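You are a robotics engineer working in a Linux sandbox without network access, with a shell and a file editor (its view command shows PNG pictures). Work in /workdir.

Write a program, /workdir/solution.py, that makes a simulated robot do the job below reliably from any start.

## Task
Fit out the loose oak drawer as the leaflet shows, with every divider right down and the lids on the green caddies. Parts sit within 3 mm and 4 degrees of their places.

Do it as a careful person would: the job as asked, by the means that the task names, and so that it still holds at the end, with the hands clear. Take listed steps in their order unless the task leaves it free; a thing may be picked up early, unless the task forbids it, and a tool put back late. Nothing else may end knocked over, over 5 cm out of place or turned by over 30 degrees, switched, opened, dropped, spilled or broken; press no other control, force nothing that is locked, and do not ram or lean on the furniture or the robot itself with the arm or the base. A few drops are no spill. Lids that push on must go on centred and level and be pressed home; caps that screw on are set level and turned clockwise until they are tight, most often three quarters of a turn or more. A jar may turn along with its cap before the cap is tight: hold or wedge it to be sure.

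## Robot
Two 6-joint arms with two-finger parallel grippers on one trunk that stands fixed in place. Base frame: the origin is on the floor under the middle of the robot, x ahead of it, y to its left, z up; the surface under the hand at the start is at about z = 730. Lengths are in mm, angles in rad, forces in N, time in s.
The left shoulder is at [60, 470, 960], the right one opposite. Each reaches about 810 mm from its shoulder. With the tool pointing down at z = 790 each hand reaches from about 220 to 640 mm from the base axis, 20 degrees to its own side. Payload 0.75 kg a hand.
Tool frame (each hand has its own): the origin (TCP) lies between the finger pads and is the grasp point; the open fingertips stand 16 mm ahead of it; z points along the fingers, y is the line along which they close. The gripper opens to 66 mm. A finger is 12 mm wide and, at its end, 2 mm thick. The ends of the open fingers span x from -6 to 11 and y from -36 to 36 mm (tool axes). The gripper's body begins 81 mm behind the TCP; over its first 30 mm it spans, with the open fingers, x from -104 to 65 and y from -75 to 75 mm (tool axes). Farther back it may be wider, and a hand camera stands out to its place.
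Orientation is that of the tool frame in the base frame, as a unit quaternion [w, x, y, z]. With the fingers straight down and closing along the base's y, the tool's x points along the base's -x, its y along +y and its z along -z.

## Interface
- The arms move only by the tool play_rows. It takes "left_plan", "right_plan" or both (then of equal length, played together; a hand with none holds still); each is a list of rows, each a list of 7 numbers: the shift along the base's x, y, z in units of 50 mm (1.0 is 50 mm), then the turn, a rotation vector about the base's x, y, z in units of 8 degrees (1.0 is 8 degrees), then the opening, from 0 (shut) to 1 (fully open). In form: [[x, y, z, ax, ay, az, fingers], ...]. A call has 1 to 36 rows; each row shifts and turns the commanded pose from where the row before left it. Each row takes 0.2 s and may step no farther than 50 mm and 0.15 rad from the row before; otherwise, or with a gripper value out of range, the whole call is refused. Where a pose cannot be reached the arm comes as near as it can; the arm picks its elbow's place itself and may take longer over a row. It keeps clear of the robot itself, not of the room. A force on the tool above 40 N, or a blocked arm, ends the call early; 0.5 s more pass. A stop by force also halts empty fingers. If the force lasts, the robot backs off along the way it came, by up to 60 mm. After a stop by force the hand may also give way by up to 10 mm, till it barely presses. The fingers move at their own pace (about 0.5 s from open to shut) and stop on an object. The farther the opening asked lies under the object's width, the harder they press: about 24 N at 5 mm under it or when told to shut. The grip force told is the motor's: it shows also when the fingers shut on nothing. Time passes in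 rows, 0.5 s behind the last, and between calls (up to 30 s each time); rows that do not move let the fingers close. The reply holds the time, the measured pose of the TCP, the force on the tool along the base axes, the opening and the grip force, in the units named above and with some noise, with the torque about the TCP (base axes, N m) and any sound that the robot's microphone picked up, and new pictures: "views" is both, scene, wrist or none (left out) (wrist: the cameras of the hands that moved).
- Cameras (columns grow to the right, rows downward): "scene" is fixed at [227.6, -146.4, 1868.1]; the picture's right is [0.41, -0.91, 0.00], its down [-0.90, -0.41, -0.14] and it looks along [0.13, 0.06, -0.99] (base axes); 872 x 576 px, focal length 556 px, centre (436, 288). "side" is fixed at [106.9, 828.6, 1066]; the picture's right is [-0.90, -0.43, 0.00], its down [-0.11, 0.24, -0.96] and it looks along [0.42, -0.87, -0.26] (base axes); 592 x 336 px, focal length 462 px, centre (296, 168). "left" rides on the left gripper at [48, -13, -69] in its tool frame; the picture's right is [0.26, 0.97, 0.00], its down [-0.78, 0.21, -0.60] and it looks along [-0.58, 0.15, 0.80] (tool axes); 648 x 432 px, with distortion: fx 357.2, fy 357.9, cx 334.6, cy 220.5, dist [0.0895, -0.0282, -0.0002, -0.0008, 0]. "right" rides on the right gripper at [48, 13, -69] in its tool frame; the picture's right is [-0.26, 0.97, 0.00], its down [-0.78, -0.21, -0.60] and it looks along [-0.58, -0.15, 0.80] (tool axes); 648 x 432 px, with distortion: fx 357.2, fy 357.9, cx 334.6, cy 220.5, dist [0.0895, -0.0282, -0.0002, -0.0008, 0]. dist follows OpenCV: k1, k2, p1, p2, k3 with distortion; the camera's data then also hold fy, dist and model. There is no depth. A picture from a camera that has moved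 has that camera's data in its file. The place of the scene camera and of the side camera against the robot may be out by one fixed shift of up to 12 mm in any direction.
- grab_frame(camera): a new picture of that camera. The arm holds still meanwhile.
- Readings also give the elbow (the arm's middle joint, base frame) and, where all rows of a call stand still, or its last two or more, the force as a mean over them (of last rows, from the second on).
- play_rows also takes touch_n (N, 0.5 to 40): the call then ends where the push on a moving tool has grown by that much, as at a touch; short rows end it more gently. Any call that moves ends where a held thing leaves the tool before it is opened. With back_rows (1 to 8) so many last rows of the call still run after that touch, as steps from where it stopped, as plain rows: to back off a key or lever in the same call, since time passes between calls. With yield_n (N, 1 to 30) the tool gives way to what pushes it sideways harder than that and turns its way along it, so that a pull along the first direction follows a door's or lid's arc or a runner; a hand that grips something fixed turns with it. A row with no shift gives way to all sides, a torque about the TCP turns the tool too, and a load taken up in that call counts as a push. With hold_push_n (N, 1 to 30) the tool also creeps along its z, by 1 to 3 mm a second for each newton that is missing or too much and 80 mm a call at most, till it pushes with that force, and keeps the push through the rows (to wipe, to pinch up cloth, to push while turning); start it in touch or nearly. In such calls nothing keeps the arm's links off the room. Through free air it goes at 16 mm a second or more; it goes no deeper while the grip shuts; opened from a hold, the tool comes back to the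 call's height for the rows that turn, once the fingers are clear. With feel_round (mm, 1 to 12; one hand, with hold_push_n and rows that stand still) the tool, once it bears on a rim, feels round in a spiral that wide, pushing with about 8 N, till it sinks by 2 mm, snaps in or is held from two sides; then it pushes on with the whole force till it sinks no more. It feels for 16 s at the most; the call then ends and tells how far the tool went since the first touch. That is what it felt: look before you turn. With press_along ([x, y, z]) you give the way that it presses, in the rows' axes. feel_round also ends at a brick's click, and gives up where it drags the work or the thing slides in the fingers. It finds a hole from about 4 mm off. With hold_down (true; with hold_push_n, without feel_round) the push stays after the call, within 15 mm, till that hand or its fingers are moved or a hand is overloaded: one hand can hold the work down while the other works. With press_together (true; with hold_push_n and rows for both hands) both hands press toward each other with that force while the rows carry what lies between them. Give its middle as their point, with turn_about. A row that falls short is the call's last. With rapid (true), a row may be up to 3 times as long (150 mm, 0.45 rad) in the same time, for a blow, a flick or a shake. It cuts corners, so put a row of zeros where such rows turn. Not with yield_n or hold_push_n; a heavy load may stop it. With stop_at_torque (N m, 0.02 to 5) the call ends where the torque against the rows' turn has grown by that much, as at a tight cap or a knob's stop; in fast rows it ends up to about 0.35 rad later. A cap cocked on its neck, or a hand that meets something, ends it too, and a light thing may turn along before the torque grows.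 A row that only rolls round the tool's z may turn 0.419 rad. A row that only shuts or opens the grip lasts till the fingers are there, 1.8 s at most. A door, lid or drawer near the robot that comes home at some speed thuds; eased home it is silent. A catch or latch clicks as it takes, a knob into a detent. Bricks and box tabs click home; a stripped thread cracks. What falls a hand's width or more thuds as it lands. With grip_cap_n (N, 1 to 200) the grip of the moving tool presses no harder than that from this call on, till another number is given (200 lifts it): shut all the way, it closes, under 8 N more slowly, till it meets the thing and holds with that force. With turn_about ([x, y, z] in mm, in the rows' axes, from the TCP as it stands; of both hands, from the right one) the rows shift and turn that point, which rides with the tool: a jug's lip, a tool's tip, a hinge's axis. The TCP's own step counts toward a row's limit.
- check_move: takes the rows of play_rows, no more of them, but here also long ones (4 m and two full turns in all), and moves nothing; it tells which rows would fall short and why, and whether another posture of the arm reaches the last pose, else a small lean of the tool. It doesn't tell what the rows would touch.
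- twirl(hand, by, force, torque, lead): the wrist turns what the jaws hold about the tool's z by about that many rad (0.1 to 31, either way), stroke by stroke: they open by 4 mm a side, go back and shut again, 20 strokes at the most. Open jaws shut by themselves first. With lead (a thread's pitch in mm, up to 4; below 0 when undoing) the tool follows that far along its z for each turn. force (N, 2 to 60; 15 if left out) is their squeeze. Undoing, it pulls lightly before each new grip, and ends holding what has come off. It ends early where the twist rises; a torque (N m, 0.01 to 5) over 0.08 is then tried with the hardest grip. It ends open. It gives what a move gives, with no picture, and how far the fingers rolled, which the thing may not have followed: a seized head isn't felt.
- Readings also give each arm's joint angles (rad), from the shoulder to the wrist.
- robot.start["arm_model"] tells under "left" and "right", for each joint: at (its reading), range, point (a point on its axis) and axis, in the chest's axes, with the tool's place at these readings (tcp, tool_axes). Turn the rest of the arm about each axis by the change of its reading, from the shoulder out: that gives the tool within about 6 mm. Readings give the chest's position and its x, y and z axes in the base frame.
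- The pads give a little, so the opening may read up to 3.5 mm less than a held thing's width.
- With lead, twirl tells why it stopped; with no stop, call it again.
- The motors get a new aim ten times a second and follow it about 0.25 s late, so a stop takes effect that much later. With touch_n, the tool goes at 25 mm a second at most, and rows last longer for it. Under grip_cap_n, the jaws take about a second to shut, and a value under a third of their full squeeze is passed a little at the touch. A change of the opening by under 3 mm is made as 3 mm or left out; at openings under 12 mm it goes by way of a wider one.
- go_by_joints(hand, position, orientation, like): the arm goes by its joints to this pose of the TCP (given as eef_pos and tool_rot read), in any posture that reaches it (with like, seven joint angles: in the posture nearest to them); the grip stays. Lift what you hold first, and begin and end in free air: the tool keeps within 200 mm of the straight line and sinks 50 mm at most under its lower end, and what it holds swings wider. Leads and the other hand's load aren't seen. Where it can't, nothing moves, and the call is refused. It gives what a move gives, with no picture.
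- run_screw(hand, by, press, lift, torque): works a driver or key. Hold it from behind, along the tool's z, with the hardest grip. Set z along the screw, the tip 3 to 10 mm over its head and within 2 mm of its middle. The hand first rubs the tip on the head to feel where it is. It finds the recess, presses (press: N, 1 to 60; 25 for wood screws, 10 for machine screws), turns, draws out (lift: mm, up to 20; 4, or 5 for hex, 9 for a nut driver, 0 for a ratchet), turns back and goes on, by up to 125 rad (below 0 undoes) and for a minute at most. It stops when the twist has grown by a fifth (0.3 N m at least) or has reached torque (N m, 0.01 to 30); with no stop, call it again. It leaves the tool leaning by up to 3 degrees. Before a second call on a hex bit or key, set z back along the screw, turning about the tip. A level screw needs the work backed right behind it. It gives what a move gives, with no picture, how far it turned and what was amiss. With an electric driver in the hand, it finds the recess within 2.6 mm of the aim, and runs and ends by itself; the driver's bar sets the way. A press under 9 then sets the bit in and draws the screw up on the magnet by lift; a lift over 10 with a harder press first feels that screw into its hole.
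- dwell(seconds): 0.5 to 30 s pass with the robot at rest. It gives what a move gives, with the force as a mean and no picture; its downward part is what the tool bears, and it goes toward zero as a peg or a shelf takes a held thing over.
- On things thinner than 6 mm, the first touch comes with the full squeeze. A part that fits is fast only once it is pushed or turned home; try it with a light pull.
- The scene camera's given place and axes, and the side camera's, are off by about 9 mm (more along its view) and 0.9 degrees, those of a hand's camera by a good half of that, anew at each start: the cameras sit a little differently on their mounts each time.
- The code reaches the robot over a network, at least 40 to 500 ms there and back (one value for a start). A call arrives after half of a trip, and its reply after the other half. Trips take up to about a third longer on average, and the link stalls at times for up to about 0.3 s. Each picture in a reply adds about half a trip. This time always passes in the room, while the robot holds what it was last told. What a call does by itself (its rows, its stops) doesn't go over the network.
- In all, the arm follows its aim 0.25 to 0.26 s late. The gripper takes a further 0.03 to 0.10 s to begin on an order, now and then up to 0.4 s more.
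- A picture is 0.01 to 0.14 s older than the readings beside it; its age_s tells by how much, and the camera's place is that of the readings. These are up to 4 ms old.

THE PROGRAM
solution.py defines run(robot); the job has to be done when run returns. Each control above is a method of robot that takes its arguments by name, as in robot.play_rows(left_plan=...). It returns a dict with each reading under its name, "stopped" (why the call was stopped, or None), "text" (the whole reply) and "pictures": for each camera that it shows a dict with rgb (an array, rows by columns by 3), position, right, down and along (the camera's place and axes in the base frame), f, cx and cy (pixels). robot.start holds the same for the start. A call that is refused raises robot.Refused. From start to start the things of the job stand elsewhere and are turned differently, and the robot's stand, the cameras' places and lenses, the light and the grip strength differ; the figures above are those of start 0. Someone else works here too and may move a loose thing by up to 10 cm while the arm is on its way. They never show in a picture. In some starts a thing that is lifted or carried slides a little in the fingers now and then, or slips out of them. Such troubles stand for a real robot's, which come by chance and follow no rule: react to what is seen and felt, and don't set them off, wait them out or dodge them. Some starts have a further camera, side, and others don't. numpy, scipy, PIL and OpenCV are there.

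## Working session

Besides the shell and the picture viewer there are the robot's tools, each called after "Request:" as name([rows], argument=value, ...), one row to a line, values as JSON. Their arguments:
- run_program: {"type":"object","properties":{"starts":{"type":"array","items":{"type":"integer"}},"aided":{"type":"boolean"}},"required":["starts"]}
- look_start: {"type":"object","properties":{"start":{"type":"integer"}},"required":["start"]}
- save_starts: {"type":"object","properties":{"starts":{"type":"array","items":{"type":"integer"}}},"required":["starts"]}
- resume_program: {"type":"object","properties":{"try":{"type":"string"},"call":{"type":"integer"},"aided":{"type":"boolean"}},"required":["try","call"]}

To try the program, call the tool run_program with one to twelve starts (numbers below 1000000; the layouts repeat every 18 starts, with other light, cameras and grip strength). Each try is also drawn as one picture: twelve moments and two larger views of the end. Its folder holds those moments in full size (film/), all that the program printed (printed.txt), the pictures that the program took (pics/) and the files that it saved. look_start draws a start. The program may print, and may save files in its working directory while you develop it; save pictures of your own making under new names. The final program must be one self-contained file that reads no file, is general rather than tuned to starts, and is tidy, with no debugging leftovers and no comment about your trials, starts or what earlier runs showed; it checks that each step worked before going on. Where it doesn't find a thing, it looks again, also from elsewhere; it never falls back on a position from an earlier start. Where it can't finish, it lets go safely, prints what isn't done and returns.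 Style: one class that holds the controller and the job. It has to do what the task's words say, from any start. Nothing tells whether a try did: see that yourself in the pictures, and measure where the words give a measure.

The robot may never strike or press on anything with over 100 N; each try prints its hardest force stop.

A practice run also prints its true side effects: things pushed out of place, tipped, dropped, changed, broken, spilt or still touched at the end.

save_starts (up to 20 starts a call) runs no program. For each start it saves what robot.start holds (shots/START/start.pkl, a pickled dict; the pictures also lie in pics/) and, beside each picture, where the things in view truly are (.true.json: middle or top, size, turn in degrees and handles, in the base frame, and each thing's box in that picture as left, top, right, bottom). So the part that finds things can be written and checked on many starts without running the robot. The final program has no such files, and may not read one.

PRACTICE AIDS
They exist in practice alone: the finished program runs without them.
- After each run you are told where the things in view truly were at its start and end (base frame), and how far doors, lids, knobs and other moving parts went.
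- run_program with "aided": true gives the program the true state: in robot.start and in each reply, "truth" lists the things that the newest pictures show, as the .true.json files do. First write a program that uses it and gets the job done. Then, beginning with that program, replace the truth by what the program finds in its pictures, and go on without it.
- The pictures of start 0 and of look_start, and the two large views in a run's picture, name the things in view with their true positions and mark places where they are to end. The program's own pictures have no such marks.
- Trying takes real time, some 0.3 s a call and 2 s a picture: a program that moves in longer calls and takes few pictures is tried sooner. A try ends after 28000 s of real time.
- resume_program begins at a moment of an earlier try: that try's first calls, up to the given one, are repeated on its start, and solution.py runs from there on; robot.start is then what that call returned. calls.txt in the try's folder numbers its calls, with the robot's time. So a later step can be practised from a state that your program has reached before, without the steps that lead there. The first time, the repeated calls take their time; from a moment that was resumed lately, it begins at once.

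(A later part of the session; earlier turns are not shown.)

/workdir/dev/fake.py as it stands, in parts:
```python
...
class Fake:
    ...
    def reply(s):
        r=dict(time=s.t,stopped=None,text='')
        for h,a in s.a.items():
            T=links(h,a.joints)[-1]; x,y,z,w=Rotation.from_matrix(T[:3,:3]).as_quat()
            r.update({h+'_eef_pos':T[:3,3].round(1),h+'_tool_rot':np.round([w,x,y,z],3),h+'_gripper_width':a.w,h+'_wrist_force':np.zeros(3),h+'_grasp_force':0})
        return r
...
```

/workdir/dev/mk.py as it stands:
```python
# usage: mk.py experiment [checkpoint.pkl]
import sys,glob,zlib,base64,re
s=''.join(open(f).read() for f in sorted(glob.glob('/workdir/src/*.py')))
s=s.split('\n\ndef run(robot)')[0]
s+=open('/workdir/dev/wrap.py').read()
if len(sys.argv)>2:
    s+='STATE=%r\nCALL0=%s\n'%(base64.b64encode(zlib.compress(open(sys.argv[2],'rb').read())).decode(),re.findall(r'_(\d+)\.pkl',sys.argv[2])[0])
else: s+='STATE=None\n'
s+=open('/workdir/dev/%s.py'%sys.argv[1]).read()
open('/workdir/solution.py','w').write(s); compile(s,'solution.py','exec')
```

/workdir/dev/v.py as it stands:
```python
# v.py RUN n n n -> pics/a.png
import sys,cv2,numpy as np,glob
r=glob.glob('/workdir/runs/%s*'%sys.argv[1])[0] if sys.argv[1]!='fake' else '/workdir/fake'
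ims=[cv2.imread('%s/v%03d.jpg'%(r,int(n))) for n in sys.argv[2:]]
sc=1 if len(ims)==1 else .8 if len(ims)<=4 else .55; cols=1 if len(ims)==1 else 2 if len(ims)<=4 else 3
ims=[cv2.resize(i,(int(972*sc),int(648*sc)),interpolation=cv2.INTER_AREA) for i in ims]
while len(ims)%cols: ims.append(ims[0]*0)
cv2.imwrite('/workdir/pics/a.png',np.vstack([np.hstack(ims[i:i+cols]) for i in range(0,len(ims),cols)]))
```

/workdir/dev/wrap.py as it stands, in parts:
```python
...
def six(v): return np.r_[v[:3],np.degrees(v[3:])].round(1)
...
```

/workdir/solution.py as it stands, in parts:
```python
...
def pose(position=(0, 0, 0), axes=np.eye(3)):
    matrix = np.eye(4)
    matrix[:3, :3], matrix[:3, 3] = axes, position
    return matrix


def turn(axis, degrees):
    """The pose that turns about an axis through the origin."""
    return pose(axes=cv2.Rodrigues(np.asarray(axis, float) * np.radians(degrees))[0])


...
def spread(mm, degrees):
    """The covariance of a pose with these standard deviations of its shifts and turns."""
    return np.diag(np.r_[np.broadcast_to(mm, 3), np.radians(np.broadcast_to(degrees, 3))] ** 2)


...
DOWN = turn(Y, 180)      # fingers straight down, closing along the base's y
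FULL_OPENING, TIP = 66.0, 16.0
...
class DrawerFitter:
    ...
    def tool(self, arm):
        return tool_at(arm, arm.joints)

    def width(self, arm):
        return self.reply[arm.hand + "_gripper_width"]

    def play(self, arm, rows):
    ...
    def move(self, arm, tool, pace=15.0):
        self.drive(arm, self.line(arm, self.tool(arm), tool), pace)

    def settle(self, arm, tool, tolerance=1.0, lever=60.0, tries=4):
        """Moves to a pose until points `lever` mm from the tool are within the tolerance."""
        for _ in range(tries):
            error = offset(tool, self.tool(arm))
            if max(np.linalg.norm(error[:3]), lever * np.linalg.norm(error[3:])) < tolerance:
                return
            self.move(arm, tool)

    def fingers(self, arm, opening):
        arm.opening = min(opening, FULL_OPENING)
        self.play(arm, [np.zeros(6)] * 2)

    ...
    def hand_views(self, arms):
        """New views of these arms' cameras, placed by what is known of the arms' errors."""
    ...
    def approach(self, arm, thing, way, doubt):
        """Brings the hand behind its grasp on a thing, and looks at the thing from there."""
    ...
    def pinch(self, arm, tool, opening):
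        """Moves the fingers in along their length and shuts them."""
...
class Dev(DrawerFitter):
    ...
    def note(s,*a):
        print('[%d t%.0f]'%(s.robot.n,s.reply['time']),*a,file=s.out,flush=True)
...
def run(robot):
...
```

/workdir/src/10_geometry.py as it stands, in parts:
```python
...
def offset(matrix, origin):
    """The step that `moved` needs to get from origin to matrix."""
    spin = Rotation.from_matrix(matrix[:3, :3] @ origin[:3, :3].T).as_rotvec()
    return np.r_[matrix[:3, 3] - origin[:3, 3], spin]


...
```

View /workdir/pics/b.png

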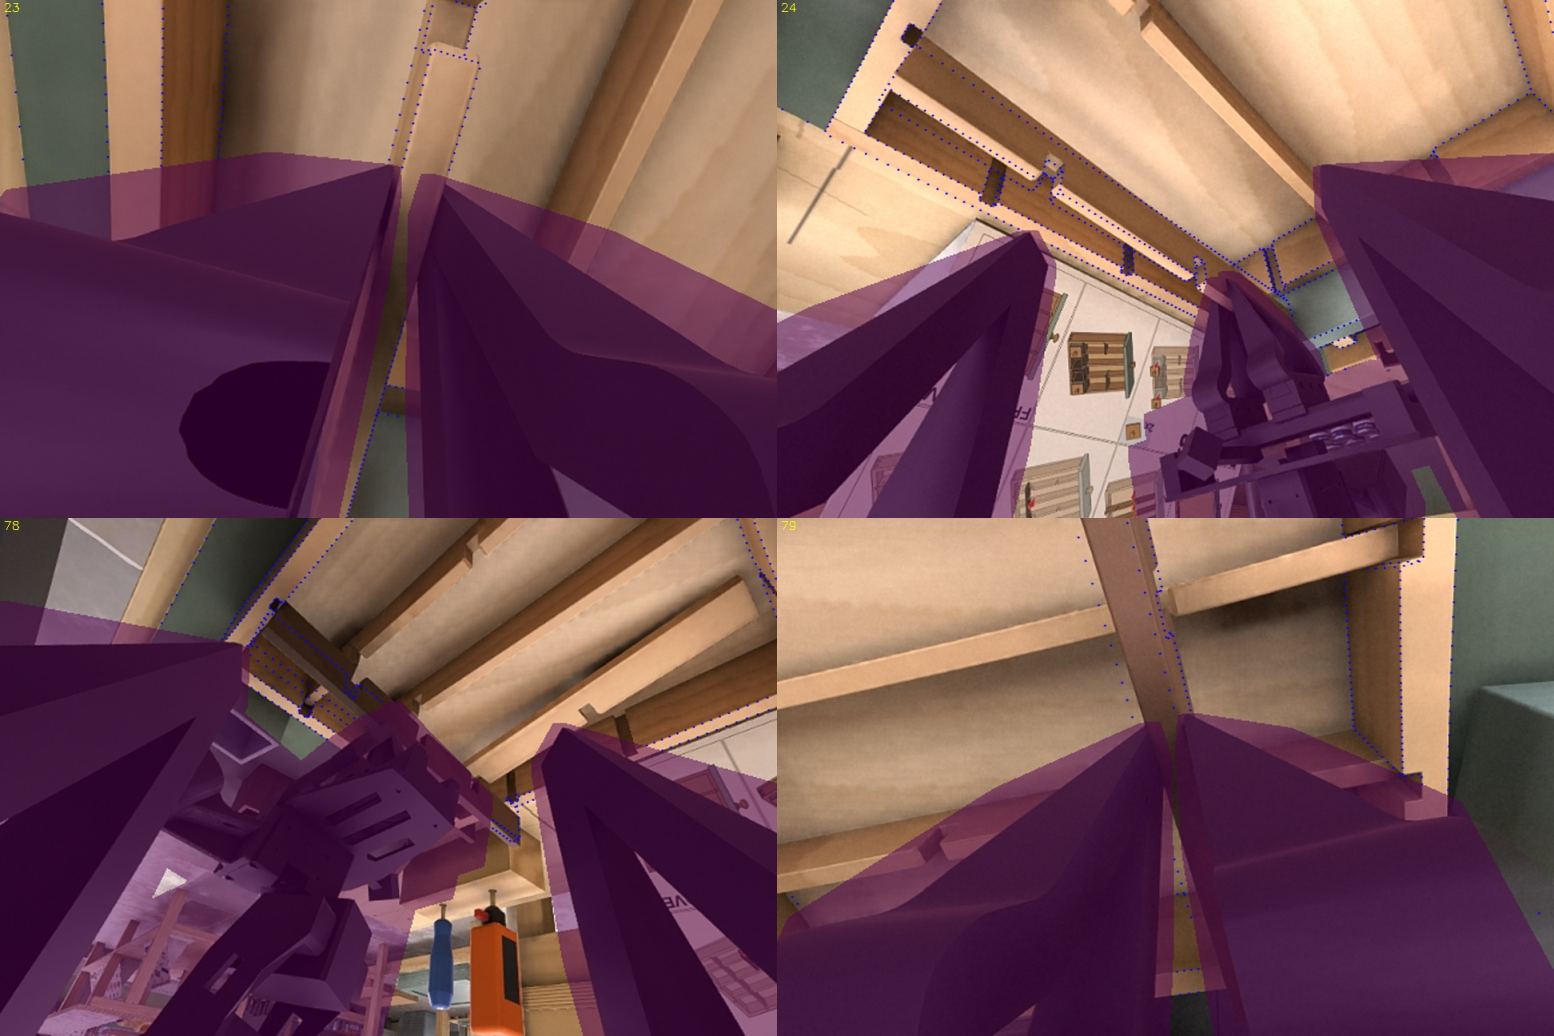

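View /workdir/pics/a.png

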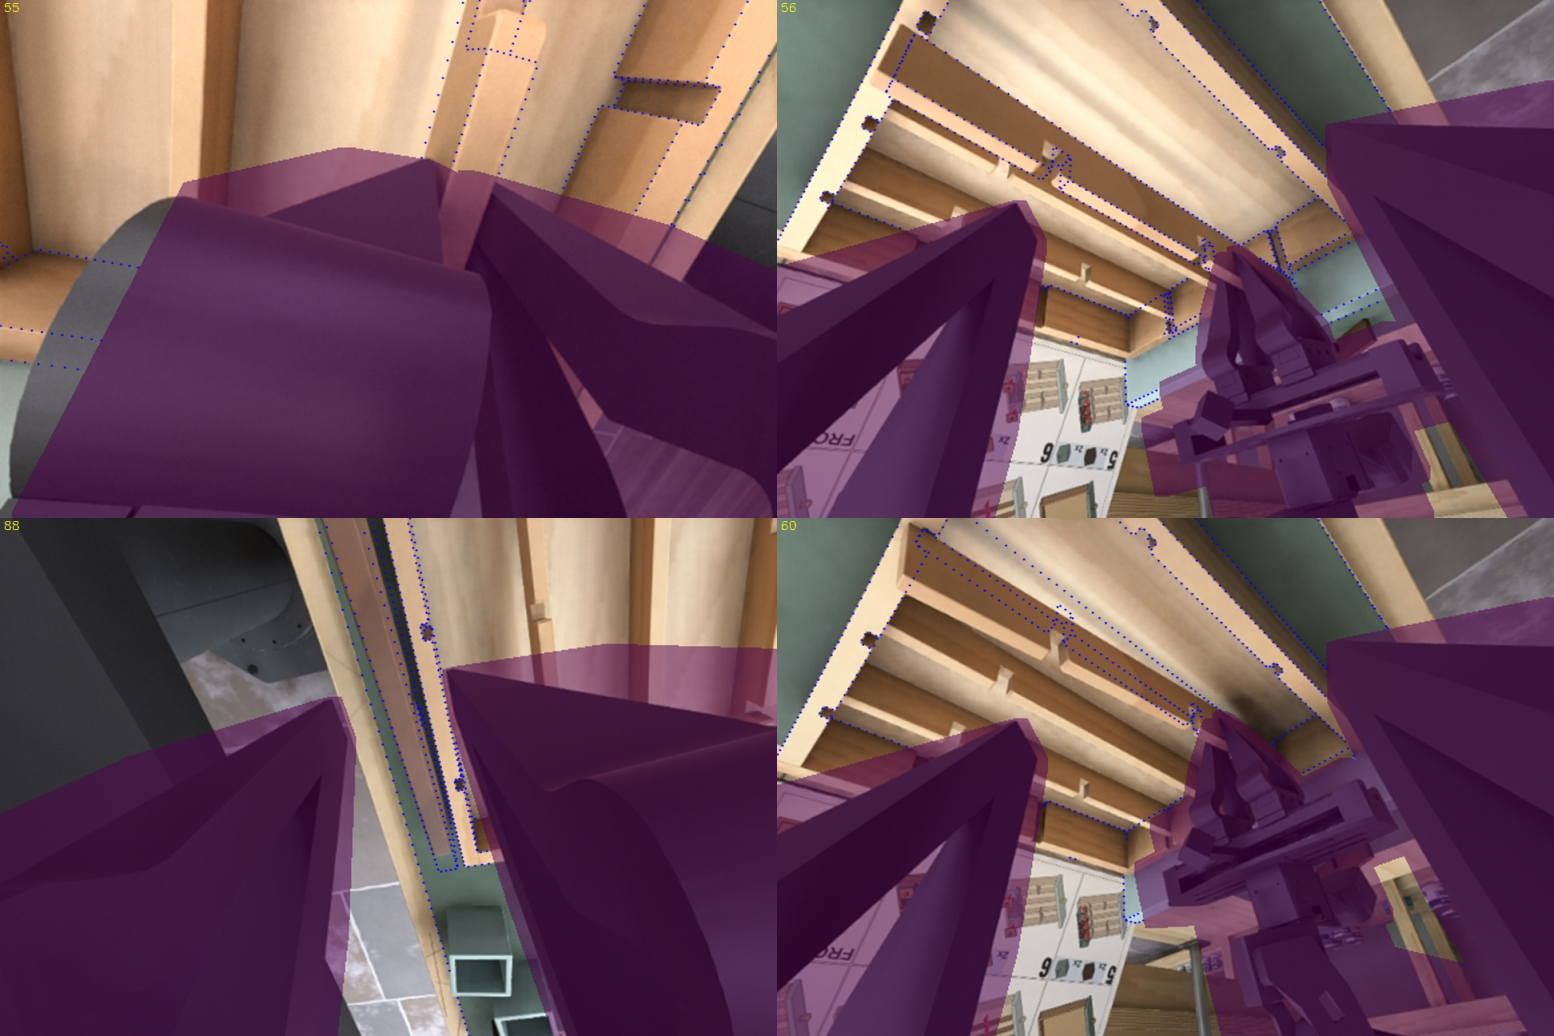

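```bash
cd /workdir && ls runs/015_start17 | grep -v "^v0" | tr '\n' ' '; cp solution.py runs/015_start17/sol.py; cp solution.py runs/015_start0/sol.py
cat > dev/replay.py <<'EOF'
# replay.py RUN : re-runs the run's program on its recorded replies, and dumps each look as a test case (cases/RUN.pkl)
import sys,os,pickle,copy
R='/workdir/runs/'+sys.argv[1]
exec(compile(open(R+'/sol.py').read(),'sol.py','exec'))
start,calls=pickle.load(open(R+'/calls.pkl','rb'))
class Rep:
    class Refused(Exception): pass
    def __init__(s): s.start=start; s.k=0
    def __getattr__(s,name):
        def f(**kw):
            n,k,r=calls[s.k]; s.k+=1; assert n==name and set(k)==set(kw),(s.k,n,name)
            r=dict(r)
            if r.get('pictures'): r['pictures']={c:{**p,'rgb':cv2.imdecode(p['rgb'],1)} for c,p in r['pictures'].items()}
            return r
        return f
cases=[]; _hv=Dev.hand_views; _lk=Dev.look
def pack(t): return dict(kind=t.kind,pose=t.pose.copy(),seat=getattr(t,'seat',None))
def hv(s,arms):
    vs=_hv(s,arms); W=[s.board,s.drawer]+s.parts
    cases.append(dict(call=s.robot.n,truth=s.reply.get('truth'),world=[pack(t) for t in W],doubts=[([i for i,w in enumerate(W) if w is t][0],d) for t,d in s._d],
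        held={h:(s.tool(a),[i for i,w in enumerate(W) if w is a.held][0]) for h,a in s.arms.items() if a.held},
        views=[dict({k:x for k,x in vars(v).items() if k not in('arm','rgb','image','free')},hand=v.arm.hand,png=cv2.imencode('.png',v.rgb)[1],free=cv2.imencode('.png',v.free.astype(np.uint8))[1]) for v in vs]))
    return vs
def lk(s,arms,doubts=(),**kw): s._d=list(doubts); return _lk(s,arms,doubts,**kw)
Dev.hand_views=hv; Dev.look=lk
os.makedirs('/workdir/cases',exist_ok=True); os.chdir('/workdir/fake'); run(Rep())
pickle.dump(cases,open('/workdir/cases/%s.pkl'%sys.argv[1],'wb')); print(len(cases))
EOF
(python3 dev/replay.py 015_start17 | tail -1 & python3 dev/replay.py 015_start0 | tail -1; wait)
cat > dev/x6.py <<'EOF'
def main(d):
    arm=d.arms['left']; part=[p for p in d.parts if p.kind=='one-slot divider'][0]; home=part.pose.copy()
    def tilt():
        d.hand_views([arm]); t=[x for x in d.reply['truth'] if x['name']=='one-slot divider']
        return (t[0]['tilt'],t[0]['centre']) if t else None
    for depth,lean in ((18,0),(29,0),(24,0),(12,0),(26,34),(18,0),(29,0)):
        g=pose([70,0,16-depth+4])@DOWN@turn(Y,lean)@pose([-2,0,4-TIP])
        way=Record(tool=g,opening=30)
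        d.approach(arm,part,way,spread((4,4,.7),(.7,.7,2.5)))
        d.pinch(arm,part.pose@g,30); T=d.tool(arm)
        d.move(arm,pose(45*Z)@T,8); a=tilt(); d.play(arm,[np.zeros(6)]*36); b=tilt()
        d.note('EXP',depth,lean,'w',d.width(arm),'f',d.reply['left_grasp_force'],a,b)
        d.move(arm,pose(6*Z)@T,8); d.settle(arm,pose(4*Z)@T); d.move(arm,pose(-3*Z)@T,4); d.fingers(arm,30); d.move(arm,d.tool(arm)@pose(-50*Z))
EOF
python3 dev/mk.py x6 runs/015_start17/cp_s1_26.pkl
```

```text
calls.pkl calls.txt cp_s1_26.pkl cp_s2_62.pkl cp_s3_156.pkl cp_s4_222.pkl cp_s5_320.pkl film film.png out.txt pics printed.txt solution.py v100.jpg v101.jpg v102.jpg v103.jpg v104.jpg v105.jpg v106.jpg v107.jpg v108.jpg v109.jpg v110.jpg v111.jpg v112.jpg 52
66
```

Request:
resume_program(try="015_start17", call=26, aided=true)

```text
start 17: the program ran to its end; ended at 187 s after 74 calls; force stops 0; side effects: none; picture: runs/016_start17/film.png
truly, at the start (base frame, mm): lane divider middle [418.0, 375.0, 759.0], turned 0.0 degrees; one-slot divider middle [418.0, 265.0, 759.0], turned 0.0 degrees; lane divider middle [418.0, 320.0, 759.0], turned 0.0 degrees; long walnut divider middle [388.0, 469.0, 755.0], turned 159.0 degrees; short walnut divider middle [575.0, -189.0, 755.0], turned 175.0 degrees; short walnut divider middle [610.0, -320.0, 755.0], turned 114.0 degrees; painted caddy middle [322.0, -210.0, 768.0], turned -11.0 degrees; walnut caddy middle [404.0, -327.0, 768.0], turned -88.0 degrees; walnut caddy middle [479.0, -259.0, 768.0], turned 100.0 degrees; painted caddy middle [474.0, -347.0, 768.0], turned -92.0 degrees; caddy lid middle [318.0, -404.0, 754.0], turned -103.0 degrees; caddy lid middle [548.0, -362.0, 754.0], turned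 -85.0 degrees; loose oak drawer middle [420.0, 25.0, 789.0], turned 180.0 degrees; drawer kit board middle [425.0, 10.0, 741.0], turned -90.0 degrees
truly, at the end (base frame, mm): lane divider middle [418.0, 375.0, 759.0], turned 0.0 degrees; one-slot divider middle [419.0, 265.0, 759.0], turned 0.0 degrees; lane divider middle [418.0, 320.0, 759.0], turned 0.0 degrees; long walnut divider middle [388.0, 469.0, 755.0], turned 159.0 degrees; short walnut divider middle [575.0, -189.0, 755.0], turned 175.0 degrees; short walnut divider middle [610.0, -320.0, 755.0], turned 114.0 degrees; painted caddy middle [322.0, -210.0, 768.0], turned -11.0 degrees; walnut caddy middle [404.0, -327.0, 768.0], turned -88.0 degrees; walnut caddy middle [479.0, -259.0, 768.0], turned 100.0 degrees; painted caddy middle [474.0, -347.0, 768.0], turned -92.0 degrees; caddy lid middle [318.0, -404.0, 754.0], turned -103.0 degrees; caddy lid middle [548.0, -362.0, 754.0], turned -85.0 degrees; loose oak drawer middle [420.0, 25.0, 789.0], turned 180.0 degrees; drawer leaflet middle [734.0, 159.0, 863.0], turned -91.0 degrees; drawer kit board middle [425.0, 10.0, 741.0], turned -90.0 degrees
truly, parts that move: way bar (green end pushed in: it drives in; red: o slides from -5 (shut) to 5 (open) mm: 5 at the start, 5 to 5 on the way, 5 at the end; electric cross screwdriver shaft turns from 0 (shut) to 360 (open) degrees: 0 at the start, 0 to 0 on the way, 0 at the end
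 1326, in run
    try: main(d)
         ~~~~^^^
  File "solution.py", line 1343, in main
    d.move(arm,pose(45*Z)@T,8); a=tilt(); d.play(arm,[np.zeros(6)]*36); b=tilt()
    ~~~~~~^^^^^^^^^^^^^^^^^^^^
  File "solution.py", line 841, in move
    self.drive(arm, self.line(arm, self.tool(arm), tool), pace)
    ~~~~~~~~~~^^^^^^^^^^^^^^^^^^^^^^^^^^^^^^^^^^^^^^^^^^^^^^^^^
  File "solution.py", line 817, in drive
    self.play(arm, [offset(b, a) / np.repeat([50, np.radians(8)], 3) for a, b in zip(commands, commands[1:])])
    ~~~~~~~~~^^^^^^^^^^^^^^^^^^^^^^^^^^^^^^^^^^^^^^^^^^^^^^^^^^^^^^^^^^^^^^^^^^^^^^^^^^^^^^^^^^^^^^^^^^^^^^^^^
  File "solution.py", line 794, in play
    raise Trouble(f"the {arm.hand} arm was stopped: {self.reply['stopped']}")
<run_path>.Trouble: the left arm was stopped: stopped in row 10 (left hand): the held thing left the tool; the commanded pose is now the measured one
```

```bash
cd /workdir && grep "EXP\|Trouble" runs/016*/out.txt
```

```text
[40 t96] EXP 18 0 w 7.2 f 28.1 (0, [416.0, 266.0, 805.0]) (0, [418.0, 265.0, 808.0])
[58 t126] EXP 29 0 w 7.2 f 28.0 (0, [418.0, 264.0, 802.0]) (0, [420.0, 264.0, 805.0])
[82 t162] EXP 24 0 w 7.2 f 27.9 (0, [418.0, 265.0, 805.0]) (0, [420.0, 264.0, 807.0])
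    raise Trouble(f"the {arm.hand} arm was stopped: {self.reply['stopped']}")
<run_path>.Trouble: the left arm was stopped: stopped in row 10 (left hand): the held thing left the tool; the commanded pose is now the measured one
```

```bash
cd /workdir && cat > dev/x6.py <<'EOF'
def main(d):
    arm=d.arms['left']; part=[p for p in d.parts if p.kind=='one-slot divider'][0]; home=part.pose.copy()
    def tilt():
        d.hand_views([arm]); t=[x for x in d.reply['truth'] if x['name']=='one-slot divider']
        return (t[0]['tilt'],t[0]['centre']) if t else None
    for depth,lean,sh in ((29,0,128),(25,0,128),(21,0,128),(18,0,128),(29,20,128),(24,20,128),(16,0,70),(14,0,70)):
      try:
        g=pose([sh,0,16-depth+4])@DOWN@turn(Y,lean)@pose([-2,0,4-TIP])
        way=Record(tool=g,opening=30)
        d.approach(arm,part,way,spread((4,4,.7),(.7,.7,2.5)))
        d.pinch(arm,part.pose@g,30); T=d.tool(arm); e=six(offset(T,part.pose@g))
        d.move(arm,pose(25*Z)@T,8); a=tilt(); d.play(arm,[np.zeros(6)]*20); b=tilt()
        d.note('EXP',depth,lean,sh,e,'w',d.width(arm),'f',d.reply['left_grasp_force'],a,b)
        d.move(arm,pose(6*Z)@T,8); d.settle(arm,pose(4*Z)@T); d.move(arm,pose(-3*Z)@T,4)
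      except Trouble as t: d.note('EXP',depth,lean,t)
      d.fingers(arm,30); d.move(arm,d.tool(arm)@pose(-50*Z))
EOF
python3 dev/mk.py x6 runs/015_start17/cp_s1_26.pkl
```

```text
(no output)
```

Request:
resume_program(try="015_start17", call=26, aided=true)

```text
start 17: the program ran to its end; ended at 300 s after 160 calls; force stops 0; side effects: none; picture: runs/017_start17/film.png
truly, at the start (base frame, mm): lane divider middle [418.0, 375.0, 759.0], turned 0.0 degrees; one-slot divider middle [418.0, 265.0, 759.0], turned 0.0 degrees; lane divider middle [418.0, 320.0, 759.0], turned 0.0 degrees; long walnut divider middle [388.0, 469.0, 755.0], turned 159.0 degrees; short walnut divider middle [575.0, -189.0, 755.0], turned 175.0 degrees; short walnut divider middle [610.0, -320.0, 755.0], turned 114.0 degrees; painted caddy middle [322.0, -210.0, 768.0], turned -11.0 degrees; walnut caddy middle [404.0, -327.0, 768.0], turned -88.0 degrees; walnut caddy middle [479.0, -259.0, 768.0], turned 100.0 degrees; painted caddy middle [474.0, -347.0, 768.0], turned -92.0 degrees; caddy lid middle [318.0, -404.0, 754.0], turned -103.0 degrees; caddy lid middle [548.0, -362.0, 754.0], turned -85.0 degrees; loose oak drawer middle [420.0, 25.0, 789.0], turned 180.0 degrees; drawer kit board middle [425.0, 10.0, 741.0], turned -90.0 degrees
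truly, at the end (base frame, mm): lane divider middle [418.0, 375.0, 759.0], turned 0.0 degrees; one-slot divider middle [420.0, 265.0, 759.0], turned 0.0 degrees; lane divider middle [418.0, 320.0, 759.0], turned 0.0 degrees; long walnut divider middle [388.0, 469.0, 755.0], turned 159.0 degrees; short walnut divider middle [575.0, -189.0, 755.0], turned 175.0 degrees; short walnut divider middle [610.0, -320.0, 755.0], turned 114.0 degrees; painted caddy middle [322.0, -210.0, 768.0], turned -11.0 degrees; walnut caddy middle [404.0, -327.0, 768.0], turned -88.0 degrees; walnut caddy middle [479.0, -259.0, 768.0], turned 100.0 degrees; painted caddy middle [474.0, -347.0, 768.0], turned -92.0 degrees; caddy lid middle [318.0, -404.0, 754.0], turned -103.0 degrees; caddy lid middle [548.0, -362.0, 754.0], turned -85.0 degrees; loose oak drawer middle [420.0, 25.0, 789.0], turned 180.0 degrees; drawer leaflet middle [734.0, 159.0, 863.0], turned -91.0 degrees; drawer kit board middle [425.0, 10.0, 741.0], turned -90.0 degrees
```

```bash
cd /workdir && grep "EXP\|Trouble" runs/017*/out.txt
```

```text
[42 t96] EXP 29 0 128 [-0.8 -0.4 -3.4  0.   0.1 -0. ] w 7.2 f 27.7 (1, [416.0, 265.0, 781.0]) (0, [417.0, 264.0, 783.0])
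[64 t127] EXP 25 0 128 [ 0.8 -0.7  1.8 -0.  -0.2 -0.2] w 7.2 f 28.2 (0, [416.0, 265.0, 783.0]) (0, [418.0, 265.0, 785.0])
[84 t154] EXP 21 0 128 [ 1.  -0.2  0.2 -0.  -0.2  0.2] w 7.2 f 28.5 (1, [420.0, 265.0, 786.0]) (1, [421.0, 264.0, 788.0])
[101 t178] EXP 18 0 128 [ 0.3 -0.1 -0.7  0.2 -0.3  0.1] w 7.2 f 27.8 (0, [418.0, 264.0, 788.0]) (1, [419.0, 263.0, 789.0])
[125 t212] EXP 29 20 128 [-9.3  1.5  6.1 -0.2 -0.5  0.3] w 7.2 f 27.3 (1, [414.0, 266.0, 769.0]) (1, [414.0, 266.0, 770.0])
[149 t246] EXP 24 20 128 [-9.   0.7  2.3 -0.3 -0.8  0.2] w 7.2 f 27.3 (1, [422.0, 266.0, 783.0]) (1, [423.0, 266.0, 785.0])
[169 t276] EXP 16 0 70 [ 0.3 -0.7 -0.4 -0.1 -0.2  0.1] w 7.2 f 28.0 (1, [421.0, 263.0, 789.0]) (1, [421.0, 263.0, 790.0])
[184 t298] EXP 14 0 the left arm was stopped: stopped in row 8 (left hand): the held thing left the tool; the commanded pose is now the measured one
```

```bash
cd /workdir && tail -12 runs/017_start17/calls.txt | cut -c1-250; python3 - <<'EOF'
import pickle,numpy as np
for r in ('016_start17','017_start17'):
    st,c=pickle.load(open(f'runs/{r}/calls.pkl','rb'))
    for n,k,q in c[-6:]:
        print(len(k.get('left_plan',[])),k['left_plan'][-1][-1],q['time'],q['left_eef_pos'],q['left_gripper_width'],q['left_grasp_force'],q['stopped'],[ (x['centre'],x['tilt']) for x in q.get('truth') or [] if x['name']=='one-slot divider'])
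    print(c[-1][2]['text'][:600])
EOF
```

```text
175 286.1 s play_rows
176 287.6 s play_rows
177 288.4 s play_rows
178 290.0 s play_rows
179 290.7 s play_rows
180 291.9 s play_rows
181 292.9 s play_rows
182 293.8 s play_rows
183 295.0 s play_rows
184 297.8 s play_rows
185 298.9 s play_rows
186 300.5 s play_rows
1 0.45454545454545453 179.6 [491.7, 266.5, 804.1] 30.0 0.1 None [([416.0, 265.0, 759.0], 0)]
2 0.45454545454545453 180.5 [491.1, 267.0, 790.4] 30.0 0.1 None [([416.0, 265.0, 759.0], 0)]
2 0.45454545454545453 181.5 [490.3, 266.8, 783.7] 30.0 0.2 None [([416.0, 265.0, 759.0], 0)]
2 0.45454545454545453 182.5 [490.4, 266.8, 778.6] 30.0 0.1 None [([416.0, 265.0, 759.0], 0)]
2 0.0 183.6 [490.3, 266.8, 778.1] 7.2 27.4 None [([416.0, 265.0, 759.0], 0)]
10 0.0 186.5 [491.1, 265.5, 821.6] 0.0 22.2 stopped in row 10 (left hand): the held thing left the tool; the commanded pose is now the measured one [([419.0, 265.0, 759.0], 0)]
time: 186.5
left_eef_pos: [491.1, 265.5, 821.6]
left_tool_rot: [-0.022, -0.02, 0.999, -0.014]
left_wrist_force: [5.1, -2.4, 0.4]
left_wrist_torque: [0.17, 0.23, -0.02]
left_gripper_width: 0.0
left_grasp_force: 22.2
left_joint angles: [0.426, 0.618, 0.0, 1.473, 0.049, 1.08, 0.442]
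left_elbow: [262.0, 378.2, 1170.0]
right_eef_pos: [221.7, -597.5, 1042.2]
right_tool_rot: [0.028, 0.376, 0.926, 0.003]
right_wrist_force: [0.0, -0.2, 0.6]
right_wrist_torque: [-0.03, -0.02, -0.02]
right_gripper_width: 66.0
right_grasp_force: 0.1
right_joint angles: [-0.688, -0.545, 0.0, 2.135, 0.023, 1.499, 0.082]
rig
2 0.45454545454545453 292.9 [491.3, 266.7, 782.1] 30.0 0.1 None [([418.0, 266.0, 759.0], 0)]
2 0.45454545454545453 293.8 [489.6, 267.4, 775.7] 30.0 0.1 None [([418.0, 266.0, 759.0], 0)]
2 0.0 295.0 [489.5, 267.6, 775.0] 7.2 28.3 None [([418.0, 266.0, 759.0], 0)]
8 0.0 297.8 [489.8, 267.7, 804.0] 0.0 21.6 stopped in row 8 (left hand): the held thing left the tool; the commanded pose is now the measured one [([420.0, 265.0, 759.0], 0)]
2 0.45454545454545453 298.9 [489.7, 267.4, 804.0] 30.0 0.0 None [([420.0, 265.0, 759.0], 0)]
5 0.45454545454545453 300.5 [488.5, 266.9, 852.7] 30.0 0.0 None [([420.0, 265.0, 759.0], 0)]
time: 300.5
left_eef_pos: [488.5, 266.9, 852.7]
left_tool_rot: [-0.023, -0.028, 0.999, -0.012]
left_wrist_force: [0.1, 0.1, -4.8]
left_wrist_torque: [-0.12, -0.19, 0.0]
left_gripper_width: 30.0
left_grasp_force: 0.0
left_joint angles: [0.426, 0.56, 0.0, 1.459, 0.045, 1.154, 0.461]
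left_elbow: [250.9, 383.0, 1182.1]
right_eef_pos: [221.8, -597.3, 1042.6]
right_tool_rot: [0.029, 0.376, 0.926, 0.002]
right_wrist_force: [-0.7, -0.8, -0.1]
right_wrist_torque: [-0.01, -0.01, 0.02]
right_gripper_width: 66.0
right_grasp_force: 0.1
right_joint angles: [-0.688, -0.546, 0.0, 2.135, 0.023, 1.499, 0.082]
r
```

```bash
cd /workdir && cat > dev/x6.py <<'EOF'
def main(d):
    def test(arm,part,name,g,opening,tag):
        def tilt():
            d.hand_views([arm]); t=[x for x in d.reply['truth'] if x['name']==name]
            t=min(t,key=lambda x:np.linalg.norm(x['centre']-part.pose[:3,3])) if t else None
            return (t['tilt'],t['centre']) if t else None
        try:
            d.approach(arm,part,Record(tool=g,opening=opening),spread((4,4,.7),(.7,.7,2.5)))
            d.pinch(arm,part.pose@g,opening); T=d.tool(arm); e=six(offset(T,part.pose@g)); w=d.width(arm)
            d.move(arm,pose(30*Z)@T,8); a=tilt(); d.play(arm,[np.zeros(6)]*15); b=tilt()
            d.note('EXP',tag,e[:3],'w',w,d.width(arm),'f',d.reply[arm.hand+'_grasp_force'],a,b)
            d.move(arm,pose(6*Z)@T,8); d.settle(arm,pose(4*Z)@T); d.move(arm,pose(-3*Z)@T,4)
        except Trouble as t: d.note('EXP',tag,t)
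        d.fingers(arm,opening); d.move(arm,d.tool(arm)@pose(-50*Z))
    arm=d.arms['left']; part=[p for p in d.parts if p.kind=='lane divider'][0]
    for depth,sh in ((13,0),(9,0),(6,0),(14,30),(14,-60),(11,-60),(8,30)):
        test(arm,part,'lane divider',pose([sh,0,16-depth+4])@DOWN@pose([-2,0,4-TIP]),30,(depth,sh))
    arm=d.arms['right']; part=[p for p in d.parts if p.kind=='walnut caddy'][1]
    for depth in (12,7):
        test(arm,part,'walnut caddy',turn(Z,180)@pose([0,0,29-depth+4])@DOWN@pose([-2,0,4-TIP]),66,('caddy',depth))
    part=[p for p in d.parts if p.kind=='lid'][0]
    for depth in (16,12,8):
        test(arm,part,'caddy lid',turn(Z,90)@pose([0,0,23-depth+4])@DOWN@pose([-2,0,4-TIP]),37,('lid',depth))
EOF
python3 dev/mk.py x6 runs/015_start0/cp_s1_20.pkl
```

```text
(no output)
```

Request:
resume_program(try="015_start0", call=20, aided=true)

```text
start 0: the program ran to its end; ended at 429 s after 226 calls; force stops 0; side effects: none; picture: runs/018_start0/film.png
truly, at the start (base frame, mm): lane divider middle [467.0, 275.0, 759.0], turned 0.0 degrees; one-slot divider middle [498.0, 128.0, 755.0], turned -174.0 degrees; lane divider middle [467.0, 220.0, 759.0], turned 0.0 degrees; long walnut divider middle [545.0, 362.0, 755.0], turned -150.0 degrees; short walnut divider middle [580.0, -315.0, 759.0], turned 0.0 degrees; short walnut divider middle [605.0, -461.0, 755.0], turned -97.0 degrees; painted caddy middle [355.0, -452.0, 768.0], turned -87.0 degrees; walnut caddy middle [352.0, -531.0, 768.0], turned 116.0 degrees; walnut caddy middle [421.0, -309.0, 768.0], turned 156.0 degrees; painted caddy middle [324.0, -367.0, 768.0], turned -99.0 degrees; caddy lid middle [430.0, -498.0, 754.0], turned -90.0 degrees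; caddy lid middle [545.0, -475.0, 754.0], turned -82.0 degrees; loose oak drawer middle [470.0, -75.0, 789.0], turned 180.0 degrees; drawer kit board middle [475.0, -90.0, 741.0], turned -90.0 degrees
truly, at the end (base frame, mm): lane divider middle [471.0, 275.0, 759.0], turned 0.0 degrees; one-slot divider middle [498.0, 128.0, 755.0], turned -174.0 degrees; lane divider middle [468.0, 220.0, 759.0], turned 0.0 degrees; long walnut divider middle [545.0, 362.0, 755.0], turned -150.0 degrees; short walnut divider middle [580.0, -315.0, 759.0], turned 0.0 degrees; short walnut divider middle [605.0, -461.0, 755.0], turned -97.0 degrees; painted caddy middle [355.0, -452.0, 768.0], turned -87.0 degrees; walnut caddy middle [352.0, -531.0, 768.0], turned 116.0 degrees; walnut caddy middle [420.0, -310.0, 768.0], turned 156.0 degrees; painted caddy middle [324.0, -367.0, 768.0], turned -99.0 degrees; caddy lid middle [435.0, -501.0, 754.0], turned -86.0 degrees; caddy lid middle [545.0, -475.0, 754.0], turned -82.0 degrees; cross screwdriver middle [730.0, -401.0, 831.0], turned -90.0 degrees; tool block middle [730.0, -360.0, 765.0], turned -90.0 degrees; loose oak drawer middle [470.0, -75.0, 789.0], turned 180.0 degrees; way bar (green end pushed in: it drives in; red: o middle [724.0, -317.0, 838.0], slid to 5.0 (shut -5.0, open 5.0)
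truly, parts that move: way bar (green end pushed in: it drives in; red: o slides from -5 (shut) to 5 (open) mm: 5 at the start, 5 to 5 on the way, 5 at the end; electric cross screwdriver shaft turns from 0 (shut) to 360 (open) degrees: 0 at the start, 0 to 0 on the way, 0 at the end
```

```bash
cd /workdir && grep "EXP\|Trouble\|moved" runs/018*/out.txt | cut -c1-200
```

```text
[22 t64]     lane divider 0.96/181 moved [-0.2  0.1 -0.2  0.2  0.1  0. ] sd [0.5 0.3 0.6 0.3 0.5 0.1]
[33 t81] EXP (13, 0) [ 1.1 -0.2 -0.1] w 7.2 6.8 f 23.9 (1, [466.0, 275.0, 782.0]) (1, [468.0, 274.0, 784.0])
[40 t92]     lane divider 0.96/159 moved [ 0.3 -0.7 -0.1  0.1  0.   0. ] sd [0.4 0.3 0.6 0.3 0.5 0.1]
[52 t110] EXP (9, 0) [-0.9  0.2 -0.2] w 6.8 6.8 f 24.0 (1, [468.0, 274.0, 788.0]) (0, [469.0, 273.0, 790.0])
[59 t122]     lane divider 0.96/161 moved [ 0.6  0.1 -0.   0.  -0.   0. ] sd [0.4 0.3 0.6 0.3 0.5 0.1]
[69 t138] EXP (6, 0) [ 0.3  0.1 -0.4] w 7.2 6.8 f 24.6 (1, [470.0, 274.0, 790.0]) (1, [471.0, 273.0, 792.0])
[76 t149]     lane divider 0.96/144 moved [ 0.   0.3 -0.1 -0.1  0.1  0.1] sd [0.6 0.3 0.7 0.3 0.6 0.2]
[86 t165] EXP (14, 30) [-0.9  0.5 -0.1] w 6.8 6.8 f 23.9 (0, [469.0, 274.0, 790.0]) (0, [471.0, 273.0, 792.0])
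[96 t180]     lane divider 0.96/191 moved [ 0.4  0.1 -0.1  0.  -0.   0.1] sd [0.6 0.2 0.6 0.3 0.5 0.1]
[106 t197] EXP (14, -60) [ 0.6 -0.  -0.1] w 6.8 6.8 f 23.6 (0, [471.0, 274.0, 792.0]) (1, [472.0, 274.0, 794.0])
[115 t211]     lane divider 0.97/186 moved [ 0.5 -0.4 -0.1  0.   0.1 -0.2] sd [0.6 0.2 0.6 0.3 0.4 0.1]
[125 t227] EXP (11, -60) [-0.4  0.4 -0.9] w 6.8 6.8 f 24.0 (0, [469.0, 275.0, 788.0]) (0, [471.0, 275.0, 789.0])
[133 t241]     lane divider 0.96/142 moved [ 3.5  0.2 -0.  -0.1 -0.  -0.1] sd [0.7 0.3 0.7 0.3 0.6 0.1]
[143 t257] EXP (8, 30) [-0.1  0.1 -1.3] w 6.8 6.8 f 23.8 (0, [475.0, 273.0, 788.0]) (0, [475.0, 273.0, 790.0])
[151 t272]     walnut caddy 0.54/214 moved [ 0.4 -0.3 -0.2  0.2 -0.1  0.3] sd [0.6 0.5 0.5 0.3 0.5 0.2]
[163 t290] EXP ('caddy', 12) [-1.3  0.1  0.4] w 53.2 53.2 f 24.1 (1, [421.0, -309.0, 796.0]) (1, [422.0, -309.0, 798.0])
[171 t304]     walnut caddy 0.64/183 moved [ 0.9 -0.1 -0.1  0.2  0.3 -0.1] sd [0.5 0.4 0.5 0.3 0.4 0.3]
[183 t323] EXP ('caddy', 7) [-0.9 -0.6  0.7] w 52.8 52.8 f 23.7 (1, [422.0, -310.0, 800.0]) (1, [424.0, -309.0, 801.0])
[193 t339]     lid 0.90/80 moved [-0.4 -0.1 -0.  -0.   0.2 -0. ] sd [0.9 0.3 0.5 0.6 0.6 0.3]
[203 t355] EXP ('lid', 16) [ 1.8 -0.5 -0.9] w 14.4 14.8 f 24.2 (0, [431.0, -499.0, 786.0]) (0, [432.0, -499.0, 788.0])
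[211 t370]     lid 0.83/88 moved [ 2.6 -0.1 -0.1 -0.1  0.2  4.7] sd [0.9 0.3 0.5 0.6 0.6 0.3]
[221 t386] EXP ('lid', 12) [ 0.   0.1 -0.4] w 14.4 14.4 f 24.0 (1, [435.0, -499.0, 786.0]) (1, [436.0, -499.0, 787.0])
[228 t398]     lid 0.92/72 moved [-0.3 -1.5  0.   0.   0.1 -0.2] sd [0.8 0.2 0.5 0.7 0.6 0.3]
[238 t414] EXP ('lid', 8) [ 1.5 -0.6  0.2] w 14.4 14.4 f 24.1 (0, [435.0, -501.0, 786.0]) (0, [436.0, -501.0, 788.0])
```

```bash
cd /workdir && grep "^\[\(151\|171\|193\|211\) " runs/018*/out.txt | grep look | cut -c1-100; n=$(grep "^\[\(151\|171\|193\|211\) " runs/018*/out.txt | grep -o "look#[0-9]*" | cut -c6-); python3 dev/v.py 018 $n
```

```text
[151 t272]  look#17 right agree 0.65/400 cam [-0.3  0.7  0.1 -0.   0.   0. ] drawer 0.78/30 [-0.  -0
[171 t304]  look#18 right agree 0.71/385 cam [-0.3  0.2  0.2 -0.  -0.   0. ] drawer 0.73/41 [-0.1 -0
[193 t339]  look#19 right agree 0.95/148 cam [ 0.   0.1  0.  -0.  -0.  -0. ] drawer 0.00/0 [0. 0. 0.
[211 t370]  look#20 right agree 0.90/156 cam [-0.2  0.1  0.2 -0.  -0.   0. ] drawer 0.00/0 [0. 0. 0.
```

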